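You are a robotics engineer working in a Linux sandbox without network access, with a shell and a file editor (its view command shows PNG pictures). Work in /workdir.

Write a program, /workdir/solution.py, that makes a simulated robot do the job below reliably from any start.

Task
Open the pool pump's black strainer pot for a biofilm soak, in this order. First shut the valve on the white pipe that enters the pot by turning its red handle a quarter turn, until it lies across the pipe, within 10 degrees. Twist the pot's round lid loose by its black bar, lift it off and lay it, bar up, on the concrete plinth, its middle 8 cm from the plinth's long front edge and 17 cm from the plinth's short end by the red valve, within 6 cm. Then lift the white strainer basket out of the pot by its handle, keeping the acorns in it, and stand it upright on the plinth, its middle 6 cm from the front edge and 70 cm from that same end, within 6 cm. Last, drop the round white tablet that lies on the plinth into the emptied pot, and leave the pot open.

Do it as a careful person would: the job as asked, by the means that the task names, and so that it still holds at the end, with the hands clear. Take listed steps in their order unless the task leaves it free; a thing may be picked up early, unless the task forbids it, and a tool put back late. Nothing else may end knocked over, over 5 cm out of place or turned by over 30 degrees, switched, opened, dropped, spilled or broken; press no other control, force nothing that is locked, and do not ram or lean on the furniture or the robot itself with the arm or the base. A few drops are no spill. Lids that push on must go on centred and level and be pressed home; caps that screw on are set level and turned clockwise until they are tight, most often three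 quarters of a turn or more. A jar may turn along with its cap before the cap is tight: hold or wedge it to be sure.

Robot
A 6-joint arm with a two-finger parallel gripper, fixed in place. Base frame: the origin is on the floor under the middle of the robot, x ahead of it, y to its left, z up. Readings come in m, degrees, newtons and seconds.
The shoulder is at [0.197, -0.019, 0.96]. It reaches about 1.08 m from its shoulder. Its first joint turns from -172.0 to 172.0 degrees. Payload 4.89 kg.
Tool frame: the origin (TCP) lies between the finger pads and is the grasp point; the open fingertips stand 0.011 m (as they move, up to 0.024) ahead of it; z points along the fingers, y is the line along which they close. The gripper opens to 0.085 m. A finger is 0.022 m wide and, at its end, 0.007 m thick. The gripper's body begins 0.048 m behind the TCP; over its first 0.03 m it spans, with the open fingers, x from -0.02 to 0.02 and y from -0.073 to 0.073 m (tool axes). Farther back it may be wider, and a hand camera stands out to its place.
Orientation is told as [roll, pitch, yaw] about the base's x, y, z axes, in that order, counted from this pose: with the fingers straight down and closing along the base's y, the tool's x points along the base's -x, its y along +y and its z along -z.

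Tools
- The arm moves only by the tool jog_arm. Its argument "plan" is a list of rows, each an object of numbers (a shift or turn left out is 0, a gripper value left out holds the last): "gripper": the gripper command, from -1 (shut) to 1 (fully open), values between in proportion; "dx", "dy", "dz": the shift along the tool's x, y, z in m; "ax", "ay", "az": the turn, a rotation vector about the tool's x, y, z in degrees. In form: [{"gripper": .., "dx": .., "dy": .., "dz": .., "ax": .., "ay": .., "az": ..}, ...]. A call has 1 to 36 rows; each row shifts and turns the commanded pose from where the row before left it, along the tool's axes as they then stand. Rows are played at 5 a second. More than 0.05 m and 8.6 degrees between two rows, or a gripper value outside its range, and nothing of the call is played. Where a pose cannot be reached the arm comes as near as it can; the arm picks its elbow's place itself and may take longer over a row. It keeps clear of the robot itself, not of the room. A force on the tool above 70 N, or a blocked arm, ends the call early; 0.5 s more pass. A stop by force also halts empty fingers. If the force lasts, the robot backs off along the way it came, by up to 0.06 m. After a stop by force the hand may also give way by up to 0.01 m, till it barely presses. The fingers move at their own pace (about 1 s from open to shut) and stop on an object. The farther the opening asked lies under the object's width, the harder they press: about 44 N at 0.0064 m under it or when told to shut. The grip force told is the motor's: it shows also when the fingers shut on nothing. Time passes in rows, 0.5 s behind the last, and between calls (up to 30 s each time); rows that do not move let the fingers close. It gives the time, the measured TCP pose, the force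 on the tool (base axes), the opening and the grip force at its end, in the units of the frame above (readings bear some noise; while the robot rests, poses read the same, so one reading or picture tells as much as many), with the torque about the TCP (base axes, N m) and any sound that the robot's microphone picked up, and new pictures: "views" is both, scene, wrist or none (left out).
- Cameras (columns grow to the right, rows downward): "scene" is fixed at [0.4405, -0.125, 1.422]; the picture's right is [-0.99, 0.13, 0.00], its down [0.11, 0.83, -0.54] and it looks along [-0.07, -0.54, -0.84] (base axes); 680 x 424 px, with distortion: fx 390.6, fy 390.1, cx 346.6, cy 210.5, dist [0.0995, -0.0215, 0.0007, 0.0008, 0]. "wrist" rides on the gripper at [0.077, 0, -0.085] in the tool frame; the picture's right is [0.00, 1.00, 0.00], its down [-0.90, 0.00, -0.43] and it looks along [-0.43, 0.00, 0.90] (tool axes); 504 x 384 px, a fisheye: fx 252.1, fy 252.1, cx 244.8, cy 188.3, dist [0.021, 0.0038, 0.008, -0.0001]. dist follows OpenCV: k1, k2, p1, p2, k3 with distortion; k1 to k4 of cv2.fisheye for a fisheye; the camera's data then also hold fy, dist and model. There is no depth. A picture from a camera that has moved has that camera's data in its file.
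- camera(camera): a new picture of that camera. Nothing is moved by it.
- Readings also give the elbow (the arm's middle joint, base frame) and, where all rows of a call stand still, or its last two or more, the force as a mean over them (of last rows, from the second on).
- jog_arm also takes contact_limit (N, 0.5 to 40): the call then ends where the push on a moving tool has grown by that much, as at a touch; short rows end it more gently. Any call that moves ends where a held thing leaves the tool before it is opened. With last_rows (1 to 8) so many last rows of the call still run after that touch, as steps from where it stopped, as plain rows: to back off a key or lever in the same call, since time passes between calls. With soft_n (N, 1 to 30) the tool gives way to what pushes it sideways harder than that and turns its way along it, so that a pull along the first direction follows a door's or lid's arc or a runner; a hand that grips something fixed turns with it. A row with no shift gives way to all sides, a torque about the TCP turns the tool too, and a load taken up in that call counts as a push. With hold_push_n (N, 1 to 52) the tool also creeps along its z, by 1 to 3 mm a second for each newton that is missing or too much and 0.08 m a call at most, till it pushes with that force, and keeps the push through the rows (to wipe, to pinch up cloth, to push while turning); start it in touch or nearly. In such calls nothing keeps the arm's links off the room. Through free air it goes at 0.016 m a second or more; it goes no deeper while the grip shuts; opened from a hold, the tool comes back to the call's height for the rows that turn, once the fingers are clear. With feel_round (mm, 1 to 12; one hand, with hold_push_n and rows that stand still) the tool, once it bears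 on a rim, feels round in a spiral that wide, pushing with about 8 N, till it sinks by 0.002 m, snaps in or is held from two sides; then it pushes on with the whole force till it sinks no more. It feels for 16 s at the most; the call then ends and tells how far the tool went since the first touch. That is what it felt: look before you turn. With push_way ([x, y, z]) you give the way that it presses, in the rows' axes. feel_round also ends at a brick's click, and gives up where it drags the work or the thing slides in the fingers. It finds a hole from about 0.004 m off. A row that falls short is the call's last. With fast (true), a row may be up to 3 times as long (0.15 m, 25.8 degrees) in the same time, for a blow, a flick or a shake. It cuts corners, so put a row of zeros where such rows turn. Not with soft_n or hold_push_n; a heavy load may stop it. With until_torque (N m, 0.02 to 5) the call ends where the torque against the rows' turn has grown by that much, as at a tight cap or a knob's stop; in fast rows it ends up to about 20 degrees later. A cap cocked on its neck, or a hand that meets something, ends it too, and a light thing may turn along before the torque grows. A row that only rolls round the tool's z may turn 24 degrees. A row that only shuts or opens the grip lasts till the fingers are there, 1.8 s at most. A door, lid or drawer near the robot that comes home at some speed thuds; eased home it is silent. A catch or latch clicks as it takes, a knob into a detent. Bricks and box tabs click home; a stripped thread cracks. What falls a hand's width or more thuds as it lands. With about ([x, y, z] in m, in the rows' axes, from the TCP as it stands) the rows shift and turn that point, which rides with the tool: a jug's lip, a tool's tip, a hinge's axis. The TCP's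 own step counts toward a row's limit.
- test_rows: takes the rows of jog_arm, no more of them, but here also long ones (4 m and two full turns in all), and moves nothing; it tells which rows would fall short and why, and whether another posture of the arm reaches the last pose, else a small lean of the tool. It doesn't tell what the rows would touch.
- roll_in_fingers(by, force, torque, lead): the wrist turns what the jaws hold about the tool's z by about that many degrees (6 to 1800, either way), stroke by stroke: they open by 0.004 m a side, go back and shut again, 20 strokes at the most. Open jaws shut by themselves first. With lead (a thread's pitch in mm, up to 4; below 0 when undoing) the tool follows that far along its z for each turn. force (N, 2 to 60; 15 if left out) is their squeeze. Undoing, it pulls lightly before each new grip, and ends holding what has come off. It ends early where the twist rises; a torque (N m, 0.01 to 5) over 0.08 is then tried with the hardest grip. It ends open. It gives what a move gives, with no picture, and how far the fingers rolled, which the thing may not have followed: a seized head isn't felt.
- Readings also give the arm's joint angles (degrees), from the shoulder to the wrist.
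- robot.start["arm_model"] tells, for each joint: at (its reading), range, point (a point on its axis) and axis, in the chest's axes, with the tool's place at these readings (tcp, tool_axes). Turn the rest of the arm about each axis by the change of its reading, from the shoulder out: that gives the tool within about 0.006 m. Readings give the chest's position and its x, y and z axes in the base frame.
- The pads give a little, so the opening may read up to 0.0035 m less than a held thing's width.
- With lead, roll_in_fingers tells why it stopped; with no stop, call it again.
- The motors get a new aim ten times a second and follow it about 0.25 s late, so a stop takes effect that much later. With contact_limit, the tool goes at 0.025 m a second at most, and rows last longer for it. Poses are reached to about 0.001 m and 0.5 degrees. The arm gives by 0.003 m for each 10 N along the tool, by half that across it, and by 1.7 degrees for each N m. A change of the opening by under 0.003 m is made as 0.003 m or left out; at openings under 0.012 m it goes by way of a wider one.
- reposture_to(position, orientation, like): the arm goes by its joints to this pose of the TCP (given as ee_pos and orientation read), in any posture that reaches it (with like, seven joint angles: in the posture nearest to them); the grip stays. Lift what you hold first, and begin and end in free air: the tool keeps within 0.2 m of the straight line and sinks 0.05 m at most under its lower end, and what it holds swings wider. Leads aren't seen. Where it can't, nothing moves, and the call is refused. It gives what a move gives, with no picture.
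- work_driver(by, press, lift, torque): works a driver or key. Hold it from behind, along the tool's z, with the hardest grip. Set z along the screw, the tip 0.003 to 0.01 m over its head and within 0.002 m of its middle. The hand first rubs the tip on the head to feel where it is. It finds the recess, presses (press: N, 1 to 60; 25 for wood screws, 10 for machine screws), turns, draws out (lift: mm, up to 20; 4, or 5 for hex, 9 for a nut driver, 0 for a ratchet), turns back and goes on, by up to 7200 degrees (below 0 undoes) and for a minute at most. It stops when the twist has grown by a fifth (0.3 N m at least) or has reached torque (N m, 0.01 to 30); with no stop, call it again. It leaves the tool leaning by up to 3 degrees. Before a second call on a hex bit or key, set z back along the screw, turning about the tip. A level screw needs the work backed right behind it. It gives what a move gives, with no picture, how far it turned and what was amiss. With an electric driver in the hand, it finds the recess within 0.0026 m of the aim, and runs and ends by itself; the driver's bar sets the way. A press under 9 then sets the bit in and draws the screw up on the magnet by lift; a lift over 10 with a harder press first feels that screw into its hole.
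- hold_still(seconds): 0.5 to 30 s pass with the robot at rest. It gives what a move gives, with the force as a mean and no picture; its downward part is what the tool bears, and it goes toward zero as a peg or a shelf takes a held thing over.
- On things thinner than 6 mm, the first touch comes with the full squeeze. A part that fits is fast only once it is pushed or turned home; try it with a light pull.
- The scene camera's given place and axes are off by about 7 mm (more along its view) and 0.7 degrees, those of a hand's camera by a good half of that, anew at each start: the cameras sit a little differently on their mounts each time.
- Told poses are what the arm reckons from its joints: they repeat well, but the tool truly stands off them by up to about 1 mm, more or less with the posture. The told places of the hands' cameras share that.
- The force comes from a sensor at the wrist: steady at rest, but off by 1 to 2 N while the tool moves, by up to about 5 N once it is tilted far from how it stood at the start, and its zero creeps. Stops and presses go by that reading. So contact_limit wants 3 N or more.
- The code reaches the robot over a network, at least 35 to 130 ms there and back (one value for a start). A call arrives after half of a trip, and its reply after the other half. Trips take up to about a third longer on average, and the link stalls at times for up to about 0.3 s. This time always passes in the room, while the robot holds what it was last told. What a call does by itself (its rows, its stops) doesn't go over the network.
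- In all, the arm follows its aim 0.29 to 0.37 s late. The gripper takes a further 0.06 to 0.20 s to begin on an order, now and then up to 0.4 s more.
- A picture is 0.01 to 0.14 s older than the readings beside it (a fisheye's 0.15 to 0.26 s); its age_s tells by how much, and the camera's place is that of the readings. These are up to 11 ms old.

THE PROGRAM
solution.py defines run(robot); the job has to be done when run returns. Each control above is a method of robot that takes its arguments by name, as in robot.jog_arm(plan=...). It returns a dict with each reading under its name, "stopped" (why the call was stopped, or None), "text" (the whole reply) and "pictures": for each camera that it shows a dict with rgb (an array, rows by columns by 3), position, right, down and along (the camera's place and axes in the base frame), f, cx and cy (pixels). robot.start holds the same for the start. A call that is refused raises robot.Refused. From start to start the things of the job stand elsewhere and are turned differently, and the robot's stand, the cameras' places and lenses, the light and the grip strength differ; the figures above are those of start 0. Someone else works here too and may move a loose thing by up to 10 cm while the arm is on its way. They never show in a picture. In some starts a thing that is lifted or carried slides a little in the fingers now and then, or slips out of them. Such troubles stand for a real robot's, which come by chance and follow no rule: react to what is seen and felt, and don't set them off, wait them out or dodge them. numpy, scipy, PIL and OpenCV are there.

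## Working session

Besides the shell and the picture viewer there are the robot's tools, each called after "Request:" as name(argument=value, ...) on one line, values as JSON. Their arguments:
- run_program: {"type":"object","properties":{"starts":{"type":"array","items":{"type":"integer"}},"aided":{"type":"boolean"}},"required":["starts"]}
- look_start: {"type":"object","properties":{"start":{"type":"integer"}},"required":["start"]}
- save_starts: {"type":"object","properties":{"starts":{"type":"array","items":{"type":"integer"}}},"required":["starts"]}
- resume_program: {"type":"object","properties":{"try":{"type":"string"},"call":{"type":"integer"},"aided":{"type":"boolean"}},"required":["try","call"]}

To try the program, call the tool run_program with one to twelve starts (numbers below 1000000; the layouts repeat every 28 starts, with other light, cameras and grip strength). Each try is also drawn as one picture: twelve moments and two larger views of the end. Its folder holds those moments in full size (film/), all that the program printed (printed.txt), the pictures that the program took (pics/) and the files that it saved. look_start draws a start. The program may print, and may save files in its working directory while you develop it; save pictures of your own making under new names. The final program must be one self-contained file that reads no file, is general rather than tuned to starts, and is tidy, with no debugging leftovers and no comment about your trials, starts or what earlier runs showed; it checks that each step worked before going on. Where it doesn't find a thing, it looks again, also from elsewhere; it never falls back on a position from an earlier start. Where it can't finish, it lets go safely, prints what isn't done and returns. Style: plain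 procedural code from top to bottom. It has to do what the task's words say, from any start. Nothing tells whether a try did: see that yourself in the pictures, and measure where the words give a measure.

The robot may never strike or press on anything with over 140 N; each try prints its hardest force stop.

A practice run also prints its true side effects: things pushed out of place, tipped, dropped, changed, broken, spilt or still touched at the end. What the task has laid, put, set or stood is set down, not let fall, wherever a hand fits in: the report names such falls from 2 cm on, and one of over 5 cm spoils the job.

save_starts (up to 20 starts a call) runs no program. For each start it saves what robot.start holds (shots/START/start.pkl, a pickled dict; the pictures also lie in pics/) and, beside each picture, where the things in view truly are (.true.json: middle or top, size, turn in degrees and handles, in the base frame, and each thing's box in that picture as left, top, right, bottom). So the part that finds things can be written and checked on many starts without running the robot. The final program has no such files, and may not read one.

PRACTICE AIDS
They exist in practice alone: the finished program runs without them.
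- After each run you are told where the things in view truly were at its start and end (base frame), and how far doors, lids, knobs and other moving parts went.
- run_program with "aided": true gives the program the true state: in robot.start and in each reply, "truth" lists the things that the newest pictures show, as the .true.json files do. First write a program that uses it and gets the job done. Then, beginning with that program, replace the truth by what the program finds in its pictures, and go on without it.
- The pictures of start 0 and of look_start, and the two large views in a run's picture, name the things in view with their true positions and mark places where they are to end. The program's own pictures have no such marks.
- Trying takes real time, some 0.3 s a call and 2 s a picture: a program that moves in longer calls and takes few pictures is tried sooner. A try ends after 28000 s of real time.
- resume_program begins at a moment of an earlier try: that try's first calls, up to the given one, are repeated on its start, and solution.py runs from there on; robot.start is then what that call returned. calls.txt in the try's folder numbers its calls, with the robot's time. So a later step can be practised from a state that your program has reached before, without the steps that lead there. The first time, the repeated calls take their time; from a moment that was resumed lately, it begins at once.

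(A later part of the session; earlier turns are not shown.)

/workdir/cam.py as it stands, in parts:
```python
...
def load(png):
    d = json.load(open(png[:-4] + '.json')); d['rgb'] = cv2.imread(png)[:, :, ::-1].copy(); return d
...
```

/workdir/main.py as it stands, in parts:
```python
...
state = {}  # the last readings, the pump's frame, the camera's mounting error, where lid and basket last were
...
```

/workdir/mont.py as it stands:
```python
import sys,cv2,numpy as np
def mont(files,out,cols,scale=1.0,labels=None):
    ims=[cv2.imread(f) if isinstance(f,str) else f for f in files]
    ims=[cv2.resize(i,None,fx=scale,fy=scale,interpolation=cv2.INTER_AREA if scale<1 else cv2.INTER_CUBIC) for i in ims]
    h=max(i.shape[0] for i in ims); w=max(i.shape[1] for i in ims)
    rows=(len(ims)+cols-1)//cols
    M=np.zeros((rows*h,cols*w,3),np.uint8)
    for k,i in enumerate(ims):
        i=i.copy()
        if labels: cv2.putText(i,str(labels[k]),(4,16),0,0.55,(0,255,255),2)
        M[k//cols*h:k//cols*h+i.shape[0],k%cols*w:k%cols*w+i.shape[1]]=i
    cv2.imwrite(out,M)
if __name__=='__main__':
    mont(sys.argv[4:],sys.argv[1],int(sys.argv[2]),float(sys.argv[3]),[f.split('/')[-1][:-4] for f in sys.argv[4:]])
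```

Request:
run_program(starts=[1,2,3,4,5,6,7,8,9,11,12,18], aided=true)

```text
start 1: the program ran to its end; ended at 205 s after 108 calls; force stops 0; side effects: none; picture: runs/010_start1/film.png
truly, at the start (base frame, m): suction valve middle [0.61, -0.549, 0.648], turned to 0.0 degrees (shut -90.0, open 0.0); strainer lid middle [0.453, -0.707, 0.673], turned 45.0 degrees; pump plinth middle [0.146, -1.136, 0.21], turned 45.0 degrees; strainer basket middle [0.453, -0.707, 0.549], turned 45.0 degrees; pump plinth top [0.131, -0.838, 0.42], turned 45.0 degrees; pool tablet middle [0.064, -0.868, 0.43], turned 66.0 degrees
truly, at the end (base frame, m): suction valve middle [0.611, -0.568, 0.648], turned to -86.9 degrees (shut -90.0, open 0.0); strainer lid middle [0.533, -0.443, 0.446], turned 135.0 degrees; pump plinth middle [0.146, -1.136, 0.21], turned 45.0 degrees; strainer basket middle [0.162, -0.772, 0.519], turned 135.0 degrees; pool tablet middle [0.472, -0.714, 0.46], turned 103.0 degrees
truly, parts that move: suction valve turns from -90 (shut) to 0 (open) degrees: 0 at the start, -86.9 to 0 on the way, -86.9 at the end; feed valve turns from 0 (shut) to 90 (open) degrees: 0 at the start, 0 to 0 on the way, 0 at the end
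   round 0.0785 0.85
   bar 0.3 45.0 0.008
   rough [ 0.4502 -0.6974  0.4281] 44.647980181176756
   round 0.0785 0.86
   bar 0.32 45.0 0.006
   round 0.0785 0.86
   bar 0.55 45.0 0.0
   edge 0.083 0.007
   edge 0.345 0.008
   fine [ 0.4532 -0.7061  0.4203] 44.81 [-0.0013  0.0033  0.0082] 0.196 0.424
Done: finding the pump
   valve [2.135e-01 2.000e-04 2.310e-01] -0.0
   valve [ 0.2112 -0.0018  0.231 ] -87.0
Done: shutting the valve
   round 0.0785 0.79
   bar 0.56 45.0 0.0
   lid [2.000e-04 1.000e-04 2.549e-01] 45.0
   down True [ 0.0003 -0.0002 -0.004 ]
   round 0.0785 0.89
   bar 0.56 135.0 0.0
   lid [0.243  0.1315 0.0326] 135.0
Done: laying the lid aside
   round 0.0675 0.62
   bar 0.88 45.0 0.0
   basket [-6.000e-04  1.000e-04  2.222e-01] 45.0
   down True [ 0.0006  0.0002 -0.0002]
   round 0.0675 0.63
   bar 0.63 134.0 0.0
   basket [-0.2522  0.1596  0.1958] 134.0
Done: standing the basket aside
   tablet 0.88 [-0.389  0.16   0.02 ]
   tablet at [-0.3893  0.1602  0.02  ]
   plan (110, 35, np.float64(0.0201), np.float64(0.0356))
   tablet 0.41 [-0.368  0.142  0.02 ]
   tablet 0.89 [-0.471  0.159  0.02 ]
   tablet at [-0.4703  0.1583  0.02  ]
   plan (60, 35, np.float64(0.0403), np.float64(0.0266))
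   tablet 0.86 [-0.47   0.158  0.02 ]
   shift [0.0004 0.0001 0.    ]
   !! 97 drop_tablet>set_opening None ['heard: thud']
   in pot 0.0018479999999999998 3.5049942 4.474102
Done: dropping the tablet in
   round 0.0675 0.63
   bar 0.55 135.0 0.0
   basket [-0.2521  0.1597  0.1959] 135.0
   round 0.0785 0.89
   bar 0.56 135.0 0.0
   lid [0.2432 0.1315 0.0324] 135.0
   valve [ 0.2115 -0.0022  0.231 ] -87.0
Done: the last check

start 2: the program ran to its end; ended at 177 s after 90 calls; force stops 0; side effects: none; picture: runs/010_start2/film.png
truly, at the start (base frame, m): suction valve middle [0.54, -0.549, 0.648], turned to 0.0 degrees (shut -90.0, open 0.0); strainer lid middle [0.382, -0.707, 0.673], turned 45.0 degrees; pump plinth middle [0.075, -1.136, 0.21], turned 45.0 degrees; strainer basket middle [0.382, -0.707, 0.549], turned 45.0 degrees; pump plinth top [0.06, -0.838, 0.42], turned 45.0 degrees; pool tablet middle [-0.038, -0.921, 0.43], turned 76.0 degrees
truly, at the end (base frame, m): suction valve middle [0.54, -0.568, 0.648], turned to -87.5 degrees (shut -90.0, open 0.0); strainer lid middle [0.457, -0.44, 0.446], turned 135.0 degrees; pump plinth middle [0.075, -1.136, 0.21], turned 45.0 degrees; strainer basket middle [0.092, -0.776, 0.519], turned 135.0 degrees; pump plinth top [0.06, -0.838, 0.42], turned 45.0 degrees; pool tablet middle [0.038, -0.891, 0.43], turned 77.0 degrees; feeder cap middle [-0.128, -1.075, 0.707], turned 45.0 degrees; feed valve middle [-0.178, -1.024, 0.526], turned to 0.0 degrees (shut 0.0, open 90.0); acorn middle [0.086, -0.81, 0.432], turned -85.0 degrees; acorn middle [0.116, -0.804, 0.432], turned -25.0 degrees; acorn middle [0.105, -0.741, 0.432], turned 95.0 degrees
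truly, parts that move: suction valve turns from -90 (shut) to 0 (open) degrees: 0 at the start, -87.5 to 0 on the way, -87.5 at the end; feed valve turns from 0 (shut) to 90 (open) degrees: 0 at the start, 0 to 0 on the way, 0 at the end
   round 0.0785 0.83
   bar 0.31 47.0 0.009
   rough [ 0.3817 -0.703   0.43  ] 44.84134606347139
   round 0.0785 0.83
   bar 0.37 45.0 0.006
   round 0.0785 0.86
   bar 0.53 45.0 0.0
   edge 0.146 0.006
   edge 0.314 0.008
   fine [ 0.3822 -0.7069  0.4209] 44.93 [ 0.0006 -0.002   0.0068] 0.2 0.424
Done: finding the pump
   valve [ 0.213  -0.0006  0.231 ] 0.0
   valve [ 0.2108 -0.0031  0.231 ] -87.6
Done: shutting the valve
   round 0.0785 0.81
   bar 0.52 45.0 0.0
   lid [ 2.000e-04 -2.000e-04  2.549e-01] 45.0
   down True [-0.0004 -0.0005 -0.0043]
   round 0.0785 0.89
   bar 0.54 135.0 0.0
   lid [0.2412 0.1368 0.0319] 135.0
Done: laying the lid aside
   round 0.0675 0.59
   bar 0.91 45.0 0.0
   basket [ 1.00e-04 -1.00e-04  2.23e-01] 45.0
   down True [-0.0002 -0.001  -0.0001]
   round 0.0675 0.7
   bar 0.52 134.0 0.0
   basket [-0.2541  0.1576  0.1957] 134.0
Done: standing the basket aside
   tablet 0.88 [-0.448  0.148  0.02 ]
   tablet at [-0.4484  0.1473  0.02  ]
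   plan (70, 35, np.float64(0.0313), np.float64(0.0215))
   tablet 0.86 [-0.448  0.147  0.02 ]
   shift [ 0.0007 -0.0002  0.    ]
   tablet 0.9 [-0.374  0.114  0.02 ]
   tablet at [-0.3742  0.1147  0.02  ]
   plan None
Stopped, as the hand cannot get at the tablet. Not done: dropping the tablet in, the last check

start 3: the program ran to its end; ended at 197 s after 103 calls; force stops 0; side effects: none; picture: runs/010_start3/film.png
truly, at the start (base frame, m): suction valve middle [0.646, -0.514, 0.648], turned to 0.0 degrees (shut -90.0, open 0.0); strainer lid middle [0.488, -0.672, 0.673], turned 45.0 degrees; pump plinth middle [0.181, -1.101, 0.21], turned 45.0 degrees; strainer basket middle [0.488, -0.672, 0.549], turned 45.0 degrees; pump plinth top [0.166, -0.803, 0.42], turned 45.0 degrees; pool tablet middle [0.097, -0.845, 0.43], turned -161.0 degrees
truly, at the end (base frame, m): suction valve middle [0.646, -0.533, 0.648], turned to -88.8 degrees (shut -90.0, open 0.0); strainer lid middle [0.57, -0.409, 0.446], turned 135.0 degrees; pump plinth middle [0.181, -1.101, 0.21], turned 45.0 degrees; strainer basket middle [0.196, -0.736, 0.519], turned 135.0 degrees; pump plinth top [0.166, -0.803, 0.42], turned 45.0 degrees; pool tablet middle [0.147, -0.828, 0.43], turned -164.0 degrees; feeder cap middle [-0.021, -1.039, 0.707], turned 45.0 degrees; feed valve middle [-0.072, -0.989, 0.526], turned to 0.0 degrees (shut 0.0, open 90.0); acorn middle [0.19, -0.77, 0.432], turned -85.0 degrees; acorn middle [0.219, -0.764, 0.432], turned -25.0 degrees; acorn middle [0.209, -0.701, 0.432], turned 95.0 degrees
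truly, parts that move: suction valve turns from -90 (shut) to 0 (open) degrees: 0 at the start, -88.8 to 0 on the way, -88.8 at the end; feed valve turns from 0 (shut) to 90 (open) degrees: 0 at the start, 0 to 0 on the way, 0 at the end
   round 0.0785 0.83
   bar 0.41 46.0 0.01
   rough [ 0.4864 -0.6685  0.4235] 44.00300425038445
   round 0.0785 0.81
   bar 0.39 44.0 0.007
   round 0.0785 0.84
   bar 0.56 44.0 0.0
   edge 0.154 0.005
   edge 0.316 0.007
   fine [ 0.4868 -0.6732  0.4205] 44.57 [-0.0003  0.0005  0.0012] 0.194 0.426
Done: finding the pump
   valve [0.2133 0.001  0.231 ] -0.2
   valve [ 0.2116 -0.0015  0.231 ] -89.1
Done: shutting the valve
   round 0.0785 0.79
   bar 0.58 44.0 0.0
   lid [ 1.000e-04 -2.000e-04  2.548e-01] 44.0
   down True [-0.0005 -0.0003 -0.0039]
   round 0.0785 0.88
   bar 0.48 134.0 0.0
   lid [0.2428 0.1284 0.0323] 134.0
Done: laying the lid aside
   round 0.0675 0.6
   bar 0.77 45.0 0.001
   basket [-0.0003  0.0005  0.223 ] 45.0
   down True [0.0001 0.0001 0.0038]
   round 0.0675 0.69
   bar 0.45 134.0 0.0
   basket [-0.2529  0.1602  0.1964] 134.0
Done: standing the basket aside
   tablet 0.86 [-0.4    0.151  0.02 ]
   tablet at [-0.4005  0.1512  0.02  ]
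   plan (120, 30, np.float64(0.0313), np.float64(0.0416))
   tablet 0.83 [-0.399  0.153  0.02 ]
   shift [-0.0011  0.0009  0.    ]
   !! 85 drop_tablet>pick_tablet>move>glide stopped in row 5: the held thing left the tool; the commanded pose is now the measured one []
   tablet 0.86 [-0.406  0.159  0.02 ]
   tablet at [-0.406   0.1599  0.02  ]
   plan (120, 25, np.float64(0.0357), np.float64(0.043))
   tablet 0.82 [-0.407  0.161  0.02 ]
   shift [-0.0012  0.0003  0.    ]
   tablet 0.86 [-0.353  0.127  0.02 ]
   tablet at [-0.3536  0.1276  0.02  ]
   plan None
Stopped, as the hand cannot get at the tablet. Not done: dropping the tablet in, the last check

start 4: the program ran to its end; ended at 203 s after 102 calls; force stops 0; side effects: none; picture: runs/010_start4/film.png
truly, at the start (base frame, m): suction valve middle [0.575, -0.585, 0.648], turned to 0.0 degrees (shut -90.0, open 0.0); strainer lid middle [0.417, -0.743, 0.673], turned 45.0 degrees; pump plinth middle [0.11, -1.171, 0.21], turned 45.0 degrees; strainer basket middle [0.417, -0.743, 0.549], turned 45.0 degrees; pump plinth top [0.095, -0.873, 0.42], turned 45.0 degrees; pool tablet middle [-0.009, -0.934, 0.43], turned 75.0 degrees
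truly, at the end (base frame, m): suction valve middle [0.575, -0.603, 0.648], turned to -87.3 degrees (shut -90.0, open 0.0); strainer lid middle [0.494, -0.482, 0.446], turned 135.0 degrees; pump plinth middle [0.11, -1.171, 0.21], turned 45.0 degrees; strainer basket middle [0.124, -0.812, 0.519], turned 135.0 degrees; pump plinth top [0.095, -0.873, 0.42], turned 45.0 degrees; pool tablet middle [0.418, -0.736, 0.46], turned 0.0 degrees; strainer pot top [0.417, -0.743, 0.45], turned 45.0 degrees
truly, parts that move: suction valve turns from -90 (shut) to 0 (open) degrees: 0 at the start, -87.3 to 0 on the way, -87.3 at the end; feed valve turns from 0 (shut) to 90 (open) degrees: 0 at the start, 0 to 0 on the way, 0 at the end
   round 0.0785 0.79
   bar 0.29 47.0 0.009
   rough [ 0.4169 -0.7407  0.4242] 45.008481206724014
   round 0.0785 0.79
   bar 0.32 45.0 0.006
   round 0.0785 0.77
   bar 0.3 45.0 0.0
   edge 0.057 0.007
   edge 0.48 0.007
   fine [ 0.4187 -0.7421  0.4204] 44.9 [0.0034 0.0013 0.0007] 0.194 0.42
Done: finding the pump
   valve [ 0.2129 -0.      0.231 ] 0.1
   valve [ 0.2109 -0.0027  0.231 ] -87.2
Done: shutting the valve
   round 0.0785 0.74
   bar 0.32 45.0 0.0
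   lid [-4.000e-04 -1.000e-04  2.547e-01] 45.0
   down True [-0.0007 -0.0003 -0.0035]
   round 0.0785 0.86
   bar 0.45 135.0 0.0
   lid [0.2375 0.1298 0.0328] 135.0
Done: laying the lid aside
   round 0.0675 0.63
   bar 1.01 46.0 0.0
   basket [-0.0008  0.      0.2224] 46.0
   down True [-0.0002  0.0002 -0.0008]
   round 0.0675 0.6
   bar 0.65 134.0 0.0
   basket [-0.2579  0.158   0.1961] 134.0
Done: standing the basket aside
   tablet 0.87 [-0.439  0.165  0.02 ]
   tablet at [-0.4384  0.1651  0.02  ]
   plan (70, 40, np.float64(0.0242), np.float64(0.0139))
   tablet 0.82 [-0.438  0.165  0.02 ]
   shift [0.0001 0.0005 0.    ]
   !! 91 drop_tablet>set_opening None ['heard: thud']
   in pot 0.001932 3.1543374 4.472074
Done: dropping the tablet in
   round 0.0675 0.6
   bar 0.62 134.0 0.0
   basket [-0.2576  0.1581  0.196 ] 134.0
   round 0.0785 0.87
   bar 0.43 135.0 0.0
   lid [0.2374 0.1298 0.0325] 135.0
   valve [ 0.2109 -0.0026  0.231 ] -87.2
Done: the last check

start 5: the program ran to its end; ended at 198 s after 102 calls; force stops 0; side effects: none; picture: runs/010_start5/film.png
truly, at the start (base frame, m): suction valve middle [0.575, -0.585, 0.648], turned to 0.0 degrees (shut -90.0, open 0.0); strainer lid middle [0.417, -0.742, 0.673], turned 45.0 degrees; pump plinth middle [0.111, -1.171, 0.21], turned 45.0 degrees; strainer basket middle [0.417, -0.742, 0.549], turned 45.0 degrees; pump plinth top [0.095, -0.873, 0.42], turned 45.0 degrees; pool tablet middle [0.021, -0.896, 0.43], turned -2.0 degrees
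truly, at the end (base frame, m): suction valve middle [0.575, -0.603, 0.648], turned to -88.1 degrees (shut -90.0, open 0.0); strainer lid middle [0.495, -0.483, 0.446], turned 135.0 degrees; pump plinth middle [0.111, -1.171, 0.21], turned 45.0 degrees; strainer basket middle [0.124, -0.812, 0.519], turned 135.0 degrees; pool tablet middle [0.387, -0.72, 0.46], turned -29.0 degrees; strainer pot top [0.417, -0.742, 0.45], turned 45.0 degrees
truly, parts that move: suction valve turns from -90 (shut) to 0 (open) degrees: 0 at the start, -88.1 to 0 on the way, -88.1 at the end; feed valve turns from 0 (shut) to 90 (open) degrees: 0 at the start, 0 to 0 on the way, 0 at the end
   round 0.0785 0.83
   bar 0.32 45.0 0.009
   rough [ 0.4155 -0.7369  0.4328] 44.74572571157992
   round 0.0785 0.82
   bar 0.39 45.0 0.006
   round 0.0785 0.82
   bar 0.51 45.0 0.0
   edge 0.098 0.007
   edge 0.347 0.007
   fine [ 0.4174 -0.7441  0.4206] 44.88 [-0.0007 -0.0003  0.0092] 0.194 0.422
Done: finding the pump
   valve [ 0.2138 -0.      0.231 ] -0.1
   valve [ 0.2116 -0.0026  0.231 ] -88.3
Done: shutting the valve
   round 0.0785 0.8
   bar 0.52 45.0 0.0
   lid [1.000e-04 0.000e+00 2.547e-01] 45.0
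   down True [-0.0008 -0.0016 -0.0036]
   round 0.0785 0.86
   bar 0.42 135.0 0.0
   lid [0.2375 0.1289 0.0323] 135.0
Done: laying the lid aside
   round 0.0675 0.61
   bar 0.84 45.0 0.0
   basket [-5.000e-04  2.000e-04  2.225e-01] 45.0
   down True [-0.0004 -0.0006 -0.0001]
   round 0.0675 0.63
   bar 0.58 135.0 0.0
   basket [-0.2575  0.1585  0.1961] 135.0
Done: standing the basket aside
   tablet 0.87 [-0.39   0.172  0.02 ]
   tablet at [-0.3903  0.1721  0.02  ]
   plan (100, 40, np.float64(0.0161), np.float64(0.0176))
   tablet 0.84 [-0.39   0.172  0.02 ]
   shift [0.0008 0.0006 0.    ]
   !! 91 drop_tablet>set_opening None ['heard: thud']
   in pot 0.001712 3.4053555 4.3050017
Done: dropping the tablet in
   round 0.0675 0.66
   bar 0.57 135.0 0.0
   basket [-0.2577  0.1585  0.1957] 135.0
   round 0.0785 0.87
   bar 0.46 135.0 0.0
   lid [0.2377 0.129  0.0322] 135.0
   valve [ 0.2116 -0.0023  0.231 ] -88.3
Done: the last check

start 6: the program ran to its end; ended at 198 s after 102 calls; force stops 0; side effects: none; picture: runs/010_start6/film.png
truly, at the start (base frame, m): suction valve middle [0.54, -0.549, 0.648], turned to 0.0 degrees (shut -90.0, open 0.0); strainer lid middle [0.382, -0.707, 0.673], turned 45.0 degrees; pump plinth middle [0.075, -1.136, 0.21], turned 45.0 degrees; strainer basket middle [0.382, -0.707, 0.549], turned 45.0 degrees; pump plinth top [0.06, -0.838, 0.42], turned 45.0 degrees; pool tablet middle [-0.054, -0.89, 0.43], turned 124.0 degrees
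truly, at the end (base frame, m): suction valve middle [0.54, -0.568, 0.648], turned to -89.2 degrees (shut -90.0, open 0.0); strainer lid middle [0.46, -0.444, 0.446], turned 135.0 degrees; pump plinth middle [0.075, -1.136, 0.21], turned 45.0 degrees; strainer basket middle [0.09, -0.774, 0.519], turned 135.0 degrees; pump plinth top [0.06, -0.838, 0.42], turned 45.0 degrees; pool tablet middle [0.399, -0.716, 0.46], turned 141.0 degrees
truly, parts that move: suction valve turns from -90 (shut) to 0 (open) degrees: 0 at the start, -89.2 to 0 on the way, -89.2 at the end; feed valve turns from 0 (shut) to 90 (open) degrees: 0 at the start, 0 to 0 on the way, 0 at the end
   round 0.0785 0.82
   bar 0.28 45.0 0.01
   rough [ 0.3836 -0.7036  0.4263] 44.788968423338574
   round 0.0785 0.83
   bar 0.32 45.0 0.007
   round 0.0785 0.81
   bar 0.39 45.0 0.0
   edge 0.105 0.007
   edge 0.341 0.008
   fine [ 0.3819 -0.7078  0.4204] 44.7 [-0.0003 -0.0002  0.003 ] 0.196 0.424
Done: finding the pump
   valve [0.2129 0.0005 0.231 ] 0.4
   valve [ 0.2105 -0.0019  0.231 ] -89.0
Done: shutting the valve
   round 0.0785 0.78
   bar 0.4 45.0 0.0
   lid [-1.000e-04 -0.000e+00  2.547e-01] 45.0
   down True [-0.0003 -0.0008 -0.0038]
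   round 0.0785 0.87
   bar 0.42 135.0 0.0
   lid [0.2408 0.1306 0.0339] 135.0
Done: laying the lid aside
   round 0.0675 0.63
   bar 0.9 45.0 0.001
   basket [-0.0004  0.001   0.2236] 45.0
   down True [-0.0004 -0.0006  0.0004]
   round 0.0675 0.58
   bar 0.49 134.0 0.001
   basket [-0.2563  0.1585  0.1974] 134.0
Done: standing the basket aside
   tablet 0.87 [-0.44   0.176  0.02 ]
   tablet at [-0.4394  0.1759  0.02  ]
   plan (80, 35, np.float64(0.0384), np.float64(0.0354))
   tablet 0.78 [-0.439  0.179  0.02 ]
   shift [-0.0014  0.0018  0.    ]
   !! 91 drop_tablet>set_opening None ['heard: thud']
   in pot 0.0019399999999999999 3.5380964 4.554884
Done: dropping the tablet in
   round 0.0675 0.62
   bar 0.49 135.0 0.0
   basket [-0.2552  0.1585  0.197 ] 135.0
   round 0.0785 0.87
   bar 0.41 135.0 0.0
   lid [0.2408 0.1304 0.0339] 135.0
   valve [ 0.2106 -0.0016  0.231 ] -89.0
Done: the last check

start 7: the program ran to its end; ended at 192 s after 101 calls; force stops 0; side effects: none; picture: runs/010_start7/film.png
truly, at the start (base frame, m): suction valve middle [0.61, -0.549, 0.648], turned to 0.0 degrees (shut -90.0, open 0.0); strainer lid middle [0.453, -0.707, 0.673], turned 45.0 degrees; pump plinth middle [0.146, -1.136, 0.21], turned 45.0 degrees; strainer basket middle [0.453, -0.707, 0.549], turned 45.0 degrees; pump plinth top [0.131, -0.838, 0.42], turned 45.0 degrees; pool tablet middle [0.02, -0.89, 0.43], turned 134.0 degrees
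truly, at the end (base frame, m): suction valve middle [0.611, -0.568, 0.648], turned to -87.6 degrees (shut -90.0, open 0.0); strainer lid middle [0.533, -0.443, 0.446], turned 135.0 degrees; pump plinth middle [0.146, -1.136, 0.21], turned 45.0 degrees; strainer basket middle [0.162, -0.774, 0.519], turned 135.0 degrees; pump plinth top [0.131, -0.838, 0.42], turned 45.0 degrees; pool tablet middle [0.425, -0.697, 0.46], turned 167.0 degrees
truly, parts that move: suction valve turns from -90 (shut) to 0 (open) degrees: 0 at the start, -87.6 to 0 on the way, -87.6 at the end; feed valve turns from 0 (shut) to 90 (open) degrees: 0 at the start, 0 to 0 on the way, 0 at the end
   round 0.0785 0.84
   bar 0.35 46.0 0.009
   rough [ 0.454  -0.7041  0.423 ] 44.81543815673103
   round 0.0785 0.85
   bar 0.37 45.0 0.006
   round 0.0785 0.85
   bar 0.57 45.0 0.0
   edge 0.133 0.007
   edge 0.318 0.007
   fine [ 0.4545 -0.7067  0.4215] 44.82 [ 0.0019  0.0012 -0.0007] 0.196 0.424
Done: finding the pump
   valve [0.2136 0.     0.231 ] 0.2
   valve [ 0.2117 -0.0023  0.231 ] -87.5
Done: shutting the valve
   round 0.0785 0.8
   bar 0.58 45.0 0.0
   lid [-2.00e-04 -2.00e-04  2.55e-01] 45.0
   down True [-0.     -0.0005 -0.0025]
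   round 0.0785 0.89
   bar 0.54 135.0 0.0
   lid [0.2424 0.1305 0.0318] 135.0
Done: laying the lid aside
   round 0.0675 0.55
   bar 0.82 45.0 0.0
   basket [-0.0004  0.0003  0.223 ] 45.0
   down True [-0.0008 -0.0006  0.0068]
   round 0.0675 0.67
   bar 0.5 135.0 0.0
   basket [-0.254   0.1579  0.1962] 135.0
Done: standing the basket aside
   tablet 0.89 [-0.437  0.176  0.02 ]
   tablet at [-0.4368  0.1759  0.02  ]
   plan (80, 30, np.float64(0.037), np.float64(0.0437))
   tablet 0.85 [-0.437  0.176  0.02 ]
   shift [0.0005 0.0008 0.    ]
   !! 90 drop_tablet>set_opening None ['heard: thud']
   in pot 0.0017319999999999998 3.586985 4.4434323
Done: dropping the tablet in
   round 0.0675 0.68
   bar 0.52 134.0 0.0
   basket [-0.2539  0.1578  0.1962] 134.0
   round 0.0785 0.89
   bar 0.54 135.0 0.0
   lid [0.2423 0.1304 0.0323] 135.0
   valve [ 0.2117 -0.0023  0.231 ] -87.5
Done: the last check

start 8: the program ran to its end; ended at 196 s after 102 calls; force stops 0; side effects: none; picture: runs/010_start8/film.png
truly, at the start (base frame, m): suction valve middle [0.646, -0.514, 0.648], turned to 0.0 degrees (shut -90.0, open 0.0); strainer lid middle [0.488, -0.672, 0.673], turned 45.0 degrees; pump plinth middle [0.181, -1.101, 0.21], turned 45.0 degrees; strainer basket middle [0.488, -0.672, 0.549], turned 45.0 degrees; pump plinth top [0.166, -0.803, 0.42], turned 45.0 degrees; pool tablet middle [0.1, -0.88, 0.43], turned 174.0 degrees
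truly, at the end (base frame, m): suction valve middle [0.646, -0.532, 0.648], turned to -87.2 degrees (shut -90.0, open 0.0); strainer lid middle [0.566, -0.405, 0.446], turned 135.0 degrees; pump plinth middle [0.181, -1.101, 0.21], turned 45.0 degrees; strainer basket middle [0.199, -0.737, 0.519], turned 135.0 degrees; pump plinth top [0.166, -0.803, 0.42], turned 45.0 degrees; pool tablet middle [0.48, -0.701, 0.46], turned 80.0 degrees
truly, parts that move: suction valve turns from -90 (shut) to 0 (open) degrees: 0 at the start, -87.2 to 0 on the way, -87.2 at the end; feed valve turns from 0 (shut) to 90 (open) degrees: 0 at the start, 0 to 0 on the way, 0 at the end
   round 0.0785 0.82
   bar 0.35 47.0 0.01
   rough [ 0.4902 -0.6695  0.4224] 45.006605661428864
   round 0.0785 0.81
   bar 0.36 45.0 0.006
   round 0.0785 0.83
   bar 0.41 45.0 0.0
   edge 0.077 0.011
   edge 0.436 0.007
   fine [ 0.4884 -0.6716  0.4209] 44.77 [ 0.0008 -0.0002  0.002 ] 0.198 0.424
Done: finding the pump
   valve [ 0.2125 -0.0011  0.231 ] 0.5
   valve [ 0.2107 -0.0029  0.231 ] -86.7
Done: shutting the valve
   round 0.0785 0.77
   bar 0.41 46.0 0.0
   lid [-0.000e+00 -1.000e-04  2.549e-01] 46.0
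   down True [-0.0004 -0.0005 -0.004 ]
   round 0.0785 0.86
   bar 0.44 135.0 0.0
   lid [0.2442 0.135  0.0328] 135.0
Done: laying the lid aside
   round 0.0675 0.63
   bar 0.97 45.0 0.001
   basket [-0.0003  0.0009  0.2229] 45.0
   down True [ 0.0003 -0.0003 -0.0006]
   round 0.0675 0.57
   bar 0.54 135.0 0.001
   basket [-0.2526  0.1587  0.1969] 135.0
Done: standing the basket aside
   tablet 0.88 [-0.421  0.127  0.02 ]
   tablet at [-0.4208  0.1271  0.02  ]
   plan (100, 30, np.float64(0.028), np.float64(0.0401))
   tablet 0.86 [-0.424  0.127  0.02 ]
   shift [-0.0007 -0.0011  0.    ]
   !! 91 drop_tablet>set_opening None ['heard: thud']
   in pot 0.001844 3.4653697 4.5523953
Done: dropping the tablet in
   round 0.0675 0.57
   bar 0.55 135.0 0.001
   basket [-0.2524  0.1586  0.1966] 135.0
   round 0.0785 0.87
   bar 0.44 135.0 0.0
   lid [0.2442 0.1349 0.0328] 135.0
   valve [ 0.2104 -0.0031  0.231 ] -86.7
Done: the last check

start 9: the program ran to its end; ended at 200 s after 102 calls; force stops 0; side effects: none; picture: runs/010_start9/film.png
truly, at the start (base frame, m): suction valve middle [0.681, -0.549, 0.648], turned to 0.0 degrees (shut -90.0, open 0.0); strainer lid middle [0.523, -0.707, 0.673], turned 45.0 degrees; pump plinth middle [0.217, -1.136, 0.21], turned 45.0 degrees; strainer basket middle [0.523, -0.707, 0.549], turned 45.0 degrees; pump plinth top [0.202, -0.838, 0.42], turned 45.0 degrees; pool tablet middle [0.132, -0.865, 0.43], turned -90.0 degrees; strainer pot top [0.523, -0.707, 0.45], turned 45.0 degrees
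truly, at the end (base frame, m): suction valve middle [0.681, -0.568, 0.648], turned to -88.9 degrees (shut -90.0, open 0.0); strainer lid middle [0.602, -0.441, 0.446], turned 135.0 degrees; pump plinth middle [0.217, -1.136, 0.21], turned 45.0 degrees; strainer basket middle [0.231, -0.772, 0.519], turned 135.0 degrees; pool tablet middle [0.508, -0.692, 0.46], turned -94.0 degrees; strainer pot top [0.523, -0.707, 0.45], turned 45.0 degrees
truly, parts that move: suction valve turns from -90 (shut) to 0 (open) degrees: 0 at the start, -88.9 to 0 on the way, -88.9 at the end; feed valve turns from 0 (shut) to 90 (open) degrees: 0 at the start, 0 to 0 on the way, 0 at the end
   round 0.0785 0.84
   bar 0.38 45.0 0.008
   rough [ 0.5237 -0.7052  0.4232] 44.713273768528445
   round 0.0785 0.83
   bar 0.38 45.0 0.006
   round 0.0785 0.86
   bar 0.57 45.0 0.0
   edge 0.159 0.007
   edge 0.356 0.005
   fine [ 0.5223 -0.7068  0.4204] 44.8 [ 0.0014 -0.001   0.0021] 0.196 0.426
Done: finding the pump
   valve [2.129e-01 1.000e-04 2.310e-01] 0.4
   valve [ 0.2106 -0.0022  0.231 ] -88.8
Done: shutting the valve
   round 0.0785 0.79
   bar 0.56 45.0 0.0
   lid [ 1.000e-04 -1.000e-04  2.549e-01] 45.0
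   down True [ 0.0001 -0.     -0.0038]
   round 0.0785 0.88
   bar 0.52 135.0 0.0
   lid [0.2442 0.1326 0.0322] 135.0
Done: laying the lid aside
   round 0.0675 0.56
   bar 0.86 45.0 0.001
   basket [-0.0005  0.0011  0.2225] 45.0
   down True [-0.0008 -0.0013 -0.0002]
   round 0.0675 0.67
   bar 0.48 134.0 0.0
   basket [-0.2525  0.1608  0.1958] 134.0
Done: standing the basket aside
   tablet 0.86 [-0.39   0.164  0.02 ]
   tablet at [-0.3894  0.1638  0.02  ]
   plan (110, 35, np.float64(0.0202), np.float64(0.0418))
   tablet 0.85 [-0.389  0.167  0.02 ]
   shift [-0.0018  0.0008  0.    ]
   !! 91 drop_tablet>set_opening None ['heard: thud']
   in pot 0.0018039999999999998 3.6943333 4.578088
Done: dropping the tablet in
   round 0.0675 0.69
   bar 0.48 135.0 0.0
   basket [-0.2523  0.1612  0.1959] 135.0
   round 0.0785 0.89
   bar 0.51 135.0 0.0
   lid [0.2444 0.1326 0.0318] 135.0
   valve [ 0.2106 -0.0025  0.231 ] -88.8
Done: the last check

start 11: the program ran to its end; ended at 172 s after 92 calls; force stops 0; side effects: none; picture: runs/010_start11/film.png
truly, at the start (base frame, m): suction valve middle [0.61, -0.549, 0.648], turned to 0.0 degrees (shut -90.0, open 0.0); strainer lid middle [0.452, -0.707, 0.673], turned 45.0 degrees; pump plinth middle [0.146, -1.136, 0.21], turned 45.0 degrees; strainer basket middle [0.452, -0.707, 0.549], turned 45.0 degrees; pump plinth top [0.131, -0.838, 0.42], turned 45.0 degrees; pool tablet middle [0.088, -0.927, 0.43], turned -90.0 degrees
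truly, at the end (base frame, m): suction valve middle [0.611, -0.568, 0.648], turned to -88.5 degrees (shut -90.0, open 0.0); strainer lid middle [0.534, -0.438, 0.446], turned 135.0 degrees; pump plinth middle [0.146, -1.136, 0.21], turned 45.0 degrees; strainer basket middle [0.164, -0.771, 0.519], turned 135.0 degrees; pump plinth top [0.131, -0.838, 0.42], turned 45.0 degrees; pool tablet middle [0.117, -0.863, 0.43], turned -89.0 degrees; strainer pot top [0.452, -0.707, 0.45], turned 45.0 degrees; feeder cap middle [-0.057, -1.075, 0.707], turned 45.0 degrees; feed valve middle [-0.107, -1.024, 0.526], turned to 0.0 degrees (shut 0.0, open 90.0); acorn middle [0.131, -0.783, 0.432], turned -146.0 degrees; acorn middle [0.158, -0.805, 0.432], turned -86.0 degrees; acorn middle [0.137, -0.748, 0.432], turned 155.0 degrees; acorn middle [0.188, -0.8, 0.432], turned -25.0 degrees; acorn middle [0.177, -0.736, 0.432], turned 95.0 degrees
truly, parts that move: suction valve turns from -90 (shut) to 0 (open) degrees: 0 at the start, -88.5 to 0 on the way, -88.5 at the end; feed valve turns from 0 (shut) to 90 (open) degrees: 0 at the start, 0 to 0 on the way, 0 at the end
   round 0.0785 0.84
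   bar 0.35 45.0 0.008
   rough [ 0.4549 -0.7036  0.4223] 44.80537840787881
   round 0.0785 0.83
   bar 0.36 45.0 0.006
   round 0.0785 0.83
   bar 0.58 45.0 0.001
   edge 0.14 0.008
   edge 0.313 0.006
   fine [ 0.4522 -0.708   0.4205] 44.88 [-0.0012 -0.0003  0.0053] 0.198 0.43
Done: finding the pump
   valve [ 0.2133 -0.0009  0.231 ] 0.3
   valve [ 0.2109 -0.0036  0.231 ] -88.2
Done: shutting the valve
   round 0.0785 0.81
   bar 0.58 45.0 0.001
   lid [-0.0003  0.0004  0.2549] 45.0
   down True [-0.0003 -0.0006  0.0008]
   round 0.0785 0.88
   bar 0.52 136.0 0.0
   lid [0.2494 0.1342 0.0328] 136.0
Done: laying the lid aside
   round 0.0675 0.66
   bar 0.79 46.0 0.001
   basket [-0.0005  0.0011  0.2232] 46.0
   down True [-0.0005 -0.0003  0.0097]
   round 0.0675 0.69
   bar 0.43 135.0 0.001
   basket [-0.2496  0.1594  0.1966] 135.0
Done: standing the basket aside
   tablet 0.88 [-0.411  0.103  0.02 ]
   tablet at [-0.411   0.1025  0.02  ]
   plan (90, 40, np.float64(0.0136), np.float64(0.0115))
   tablet 0.89 [-0.414  0.102  0.02 ]
   shift [-0.0015 -0.0028  0.    ]
   tablet 0.89 [-0.347  0.127  0.02 ]
   tablet at [-0.3465  0.1275  0.02  ]
   plan None
Stopped, as the hand cannot get at the tablet. Not done: dropping the tablet in, the last check

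start 12: the program ran to its end; ended at 217 s after 114 calls; force stops 0; side effects: none; picture: runs/010_start12/film.png
truly, at the start (base frame, m): suction valve middle [0.54, -0.549, 0.648], turned to 0.0 degrees (shut -90.0, open 0.0); strainer lid middle [0.382, -0.707, 0.673], turned 45.0 degrees; pump plinth middle [0.075, -1.136, 0.21], turned 45.0 degrees; strainer basket middle [0.382, -0.707, 0.549], turned 45.0 degrees; pump plinth top [0.06, -0.838, 0.42], turned 45.0 degrees; pool tablet middle [0.021, -0.928, 0.43], turned 13.0 degrees
truly, at the end (base frame, m): suction valve middle [0.54, -0.568, 0.648], turned to -88.9 degrees (shut -90.0, open 0.0); strainer lid middle [0.456, -0.443, 0.446], turned 135.0 degrees; pump plinth middle [0.075, -1.136, 0.21], turned 45.0 degrees; strainer basket middle [0.087, -0.776, 0.519], turned 135.0 degrees; pump plinth top [0.06, -0.838, 0.42], turned 45.0 degrees
truly, parts that move: suction valve turns from -90 (shut) to 0 (open) degrees: 0 at the start, -88.9 to 0 on the way, -88.9 at the end; feed valve turns from 0 (shut) to 90 (open) degrees: 0 at the start, 0 to 0 on the way, 0 at the end
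   round 0.0785 0.85
   bar 0.33 46.0 0.008
   rough [ 0.3796 -0.7019  0.4293] 45.12980672386535
   round 0.0785 0.83
   bar 0.34 45.0 0.006
   round 0.0785 0.83
   bar 0.52 45.0 0.0
   edge 0.106 0.007
   edge 0.291 0.008
   fine [ 0.381  -0.7075  0.4205] 44.87 [0.     0.0014 0.0056] 0.198 0.422
Done: finding the pump
   valve [ 0.2133 -0.      0.231 ] 0.5
   valve [ 0.211  -0.0027  0.231 ] -88.6
Done: shutting the valve
   round 0.0785 0.8
   bar 0.55 45.0 0.0
   lid [-2.000e-04 -2.000e-04  2.548e-01] 45.0
   down True [ 0.0002 -0.0005 -0.    ]
   round 0.0785 0.88
   bar 0.52 135.0 0.0
   lid [0.237  0.1352 0.0328] 135.0
Done: laying the lid aside
   round 0.0675 0.62
   bar 0.84 45.0 0.0
   basket [-0.0003 -0.      0.2233] 45.0
   down True [-0.0003 -0.0007  0.006 ]
   round 0.0675 0.66
   bar 0.44 135.0 0.0
   basket [-0.2582  0.1604  0.1961] 135.0
Done: standing the basket aside
   tablet 0.87 [-0.412  0.099  0.02 ]
   tablet at [-0.4126  0.0993  0.02  ]
   plan (90, 40, np.float64(0.0067), np.float64(0.0035))
   tablet 0.88 [-0.411  0.101  0.02 ]
   shift [0.0017 0.0007 0.    ]
   !! 85 drop_tablet>pick_tablet>move>glide stopped in row 6: the held thing left the tool; the commanded pose is now the measured one []
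   tablet 0.87 [-0.411  0.123  0.02 ]
   tablet at [-0.4105  0.1221  0.02  ]
   plan (90, 45, np.float64(0.0061), np.float64(0.0166))
   tablet 0.85 [-0.409  0.121  0.02 ]
   shift [0.002  0.0003 0.    ]
   !! 103 drop_tablet>set_opening None ['heard: thud']
   in pot 0.001808 3.831355 4.7504196
Done: dropping the tablet in
   round 0.0675 0.67
   bar 0.44 137.0 -0.001
   basket [-0.2571  0.1607  0.1961] 137.0
   round 0.0785 0.89
   bar 0.54 134.0 0.0
   lid [0.2369 0.1355 0.0327] 134.0
   valve [ 0.2112 -0.0029  0.231 ] -88.7
Done: the last check

start 18: the program ran to its end; ended at 199 s after 104 calls; force stops 0; side effects: none; picture: runs/010_start18/film.png
truly, at the start (base frame, m): suction valve middle [0.61, -0.549, 0.648], turned to 0.0 degrees (shut -90.0, open 0.0); strainer lid middle [0.453, -0.707, 0.673], turned 45.0 degrees; pump plinth middle [0.146, -1.136, 0.21], turned 45.0 degrees; strainer basket middle [0.453, -0.707, 0.549], turned 45.0 degrees; pump plinth top [0.131, -0.838, 0.42], turned 45.0 degrees; pool tablet middle [0.059, -0.935, 0.43], turned -113.0 degrees
truly, at the end (base frame, m): suction valve middle [0.611, -0.568, 0.648], turned to -87.3 degrees (shut -90.0, open 0.0); strainer lid middle [0.533, -0.44, 0.446], turned 135.0 degrees; pump plinth middle [0.146, -1.136, 0.21], turned 45.0 degrees; strainer basket middle [0.164, -0.773, 0.519], turned 135.0 degrees; pool tablet middle [0.442, -0.704, 0.46], turned 163.0 degrees
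truly, parts that move: suction valve turns from -90 (shut) to 0 (open) degrees: 0 at the start, -87.3 to 0 on the way, -87.3 at the end; feed valve turns from 0 (shut) to 90 (open) degrees: 0 at the start, 0 to 0 on the way, 0 at the end
   round 0.0785 0.85
   bar 0.29 46.0 0.007
   rough [ 0.4581 -0.6997  0.4152] 44.85018286674367
   round 0.0785 0.86
   bar 0.33 45.0 0.006
   round 0.0785 0.88
   bar 0.59 45.0 0.0
   edge 0.096 0.009
   edge 0.338 0.009
   fine [ 0.453  -0.7062  0.4204] 44.95 [-0.0054  0.0025 -0.0049] 0.196 0.426
Done: finding the pump
   valve [ 0.2129 -0.0007  0.231 ] 0.0
   valve [ 0.2106 -0.003   0.231 ] -87.3
Done: shutting the valve
   round 0.0785 0.8
   bar 0.6 45.0 0.0
   lid [-1.000e-04  3.000e-04  2.552e-01] 45.0
   down True [-0.0004 -0.0011 -0.0028]
   round 0.0785 0.9
   bar 0.59 135.0 0.0
   lid [0.2452 0.1327 0.0321] 135.0
Done: laying the lid aside
   round 0.0675 0.6
   bar 0.93 45.0 0.0
   basket [-8.000e-04 -1.000e-04  2.225e-01] 45.0
   down True [-0.0002 -0.0001 -0.0003]
   round 0.0675 0.71
   bar 0.61 136.0 0.0
   basket [-0.2514  0.1588  0.1956] 136.0
Done: standing the basket aside
   tablet 0.87 [-0.439  0.12   0.02 ]
   tablet at [-0.4394  0.1186  0.02  ]
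   plan (70, 35, np.float64(0.0149), np.float64(0.018))
   tablet 0.87 [-0.439  0.119  0.02 ]
   shift [0.0003 0.0002 0.    ]
   !! 93 drop_tablet>set_opening None ['heard: thud']
   in pot 0.0018319999999999999 3.5730476 4.6378717
Done: dropping the tablet in
   round 0.0675 0.69
   bar 0.53 136.0 0.0
   basket [-0.2516  0.1588  0.1955] 136.0
   round 0.0785 0.89
   bar 0.58 135.0 0.0
   lid [0.2453 0.1328 0.0323] 135.0
   valve [ 0.2106 -0.003   0.231 ] -87.3
Done: the last check
```

```bash
cd /workdir && cat > mkres.py <<'EOF'
"""mkres.py RUN CALL body.py : builds a dev solution that resumes with the state of that run."""
import sys, pickle, numpy as np
run, call, body = sys.argv[1], int(sys.argv[2]), open(sys.argv[3]).read()
pics = pickle.load(open(f'{run}/pics.pkl', 'rb'))
st = [p for p in pics if p[0] <= call][-1][2]
st = {k: (v.tolist() if v is not None else None) for k, v in st.items() if k != 'reading'}
am = pickle.load(open('shots/0/start.pkl', 'rb'))['arm_model']
pre = f'''
def run(robot):
    state.clear(); state.update({{k: np.array(v) if isinstance(v, list) else v for k, v in {st!r}.items()}}, reading=robot.start)
    robot.start.setdefault('arm_model', {am!r})
    body(robot)
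'''
open('solution.py', 'w').write(open('main.py').read() + body + pre + open('dbg.py').read())
EOF
tail -14 runs/010_start11/calls_log.txt | cut -c1-200; python3 - <<'EOF'
import json
for t in json.load(open('/workdir/shots/9/pics/000_scene.true.json'))['things']: print(t)
EOF
```

```text
81 149.0 drop_tablet>pick_tablet>look 1 [-0.4112  0.1619  0.0871] [0.1, -40.0, -45.3] F [1.8, -1.1, 1.9] T [0.25, 0.26, -0.11] gap 0.0724 0.0 el 49.6 -57.1  
      truth [(' valve', [0.211, -0.013, 0.228], -88.5, None), ('er lid', [0.248, 0.134, 0.026], 135.0, 0), ('basket', [-0.249, 0.159, 0.099], 135.0, 0), ('tablet', [-0.413, 0.102, 0.01], -90.0, 0)]
82 150.3 drop_tablet>pick_tablet>move>glide 3 [-0.4109  0.136   0.0552] [0.1, -39.9, -45.3] F [1.5, -0.8, 1.7] T [0.21, 0.21, -0.12] gap 0.0724 0.1 el 38.9 -55.3  
83 152.3 drop_tablet>pick_tablet>feel>glide 8 [-0.4115  0.1203  0.0385] [0.2, -40.0, -45.4] F [2.3, -1.6, 3.9] T [0.36, 0.16, -0.1] gap 0.0728 0.9 el 30.5 -54.0  stopped in row 7: the force on the too
84 153.3 drop_tablet>pick_tablet 1 [-0.411   0.1232  0.0392] [0.1, -40.0, -45.3] F [1.4, -1.3, 2.0] T [0.29, 0.21, -0.09] gap 0.0724 0.0 el 31.9 -54.3  
85 155.2 drop_tablet>pick_tablet>set_opening 1 [-0.411   0.1231  0.0395] [0.1, -40.0, -45.3] F [2.0, -0.6, 2.2] T [0.22, 0.29, -0.19] gap 0.0 27.2 el 31.9 -54.3  
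86 157.0 drop_tablet>pick_tablet>set_opening 1 [-0.411   0.1231  0.0395] [0.1, -40.0, -45.3] F [2.0, -0.5, 2.0] T [0.2, 0.29, -0.19] gap 0.0716 0.0 el 31.9 -54.3  
87 158.9 drop_tablet>pick_tablet>move>glide 6 [-0.4109  0.1628  0.0856] [0.1, -40.0, -45.3] F [1.5, -0.7, 2.3] T [0.24, 0.24, -0.13] gap 0.0716 0.1 el 49.6 -57.2  
88 162.0 drop_tablet>pick_tablet>move>glide 12 [-0.4111  0.2004  0.3099] [0.1, -40.0, -45.3] F [1.8, -0.8, 1.9] T [0.21, 0.25, -0.15] gap 0.0716 0.0 el 72.6 -60.2  
89 163.9 locate_tablet>over_pump>travel>move>glide 6 [-0.3796  0.1903  0.3101] [0.1, -0.2, -45.2] F [0.1, -0.6, -0.4] T [0.1, 0.0, 0.0] gap 0.0716 0.1 el 53.4 -54.7  
90 164.8 drop_tablet>locate_tablet>look 1 [-0.3798  0.1902  0.31  ] [0.1, -0.2, -45.3] F [0.0, -0.6, -0.4] T [0.09, 0.0, 0.01] gap 0.0716 0.0 el 53.3 -54.7  
      truth [(' valve', [0.211, -0.013, 0.228], -88.5, None), ('er lid', [0.248, 0.134, 0.026], 135.0, 0), ('basket', [-0.249, 0.159, 0.099], 135.0, 0), ('tablet', [-0.347, 0.127, 0.01], -89.0, 0)]
91 166.2 let_go>set_opening 1 [-0.3798  0.1902  0.31  ] [0.1, -0.2, -45.3] F [0.1, -0.5, -0.4] T [0.08, 0.0, 0.01] gap 0.0852 0.1 el 53.3 -54.7  
92 171.7 let_go>feel>glide 24 [-0.3794  0.1901  0.4296] [0.1, -0.2, -45.3] F [0.2, -0.3, -0.4] T [0.04, 0.02, -0.01] gap 0.0852 0.0 el 49.6 -54.7  
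{'name': 'suction valve', 'centre': [0.681, -0.549, 0.648], 'handles': [[0.713, -0.518, 0.651]], 'moves': 'turns', 'axis': [0.0, 0.0, 1.0], 'pivot': [0.672, -0.559, 0.624], 'now': 0.0, 'shut_open': [-90.0, 0.0], 'box': [368, 100, 389, 144]}
{'name': 'strainer lid', 'centre': [0.523, -0.707, 0.673], 'size': [0.19, 0.19, 0.052], 'yaw': 45.0, 'tilt': 0, 'foot_top_z': [0.647, 0.699], 'handles': [[0.523, -0.707, 0.687]], 'box': [368, 163, 446, 240]}
{'name': 'pump plinth', 'centre': [0.217, -1.136, 0.21], 'size': [1.9, 0.573, 0.42], 'yaw': 45.0, 'tilt': 0, 'foot_top_z': [0.0, 0.42], 'box': [298, 68, 612, 434]}
{'name': 'strainer basket', 'centre': [0.523, -0.707, 0.549], 'size': [0.146, 0.138, 0.198], 'yaw': 45.0, 'tilt': 0, 'foot_top_z': [0.45, 0.648], 'handles': [[0.523, -0.707, 0.642]], 'box': [377, 183, 429, 231]}
{'name': 'pump plinth', 'top': [0.202, -0.838, 0.42], 'size': [0.24, 0.09], 'yaw': 45.0}
{'name': 'pool tablet', 'centre': [0.132, -0.865, 0.43], 'size': [0.05, 0.049, 0.02], 'yaw': -90.0, 'tilt': 0, 'foot_top_z': [0.42, 0.44], 'box': [375, 353, 393, 373]}
{'name': 'strainer pot', 'top': [0.523, -0.707, 0.45], 'size': [0.148, 0.148], 'yaw': 45.0}
```

```bash
cd /workdir && python3 - <<'EOF'
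import pickle, numpy as np, main as M, cv2
from mont import mont
out=[]
for r in ('010_start11','010_start2','010_start3'):
    P=pickle.load(open(f'runs/{r}/pics.pkl','rb'))
    for p in P[-2:]:
        out.append(p[3]['wrist']['rgb'][...,::-1].copy())
cv2.imwrite('v/a.png', np.vstack([np.hstack(out[0::2]), np.hstack(out[1::2])]))
EOF
```

```text
(no output)
```

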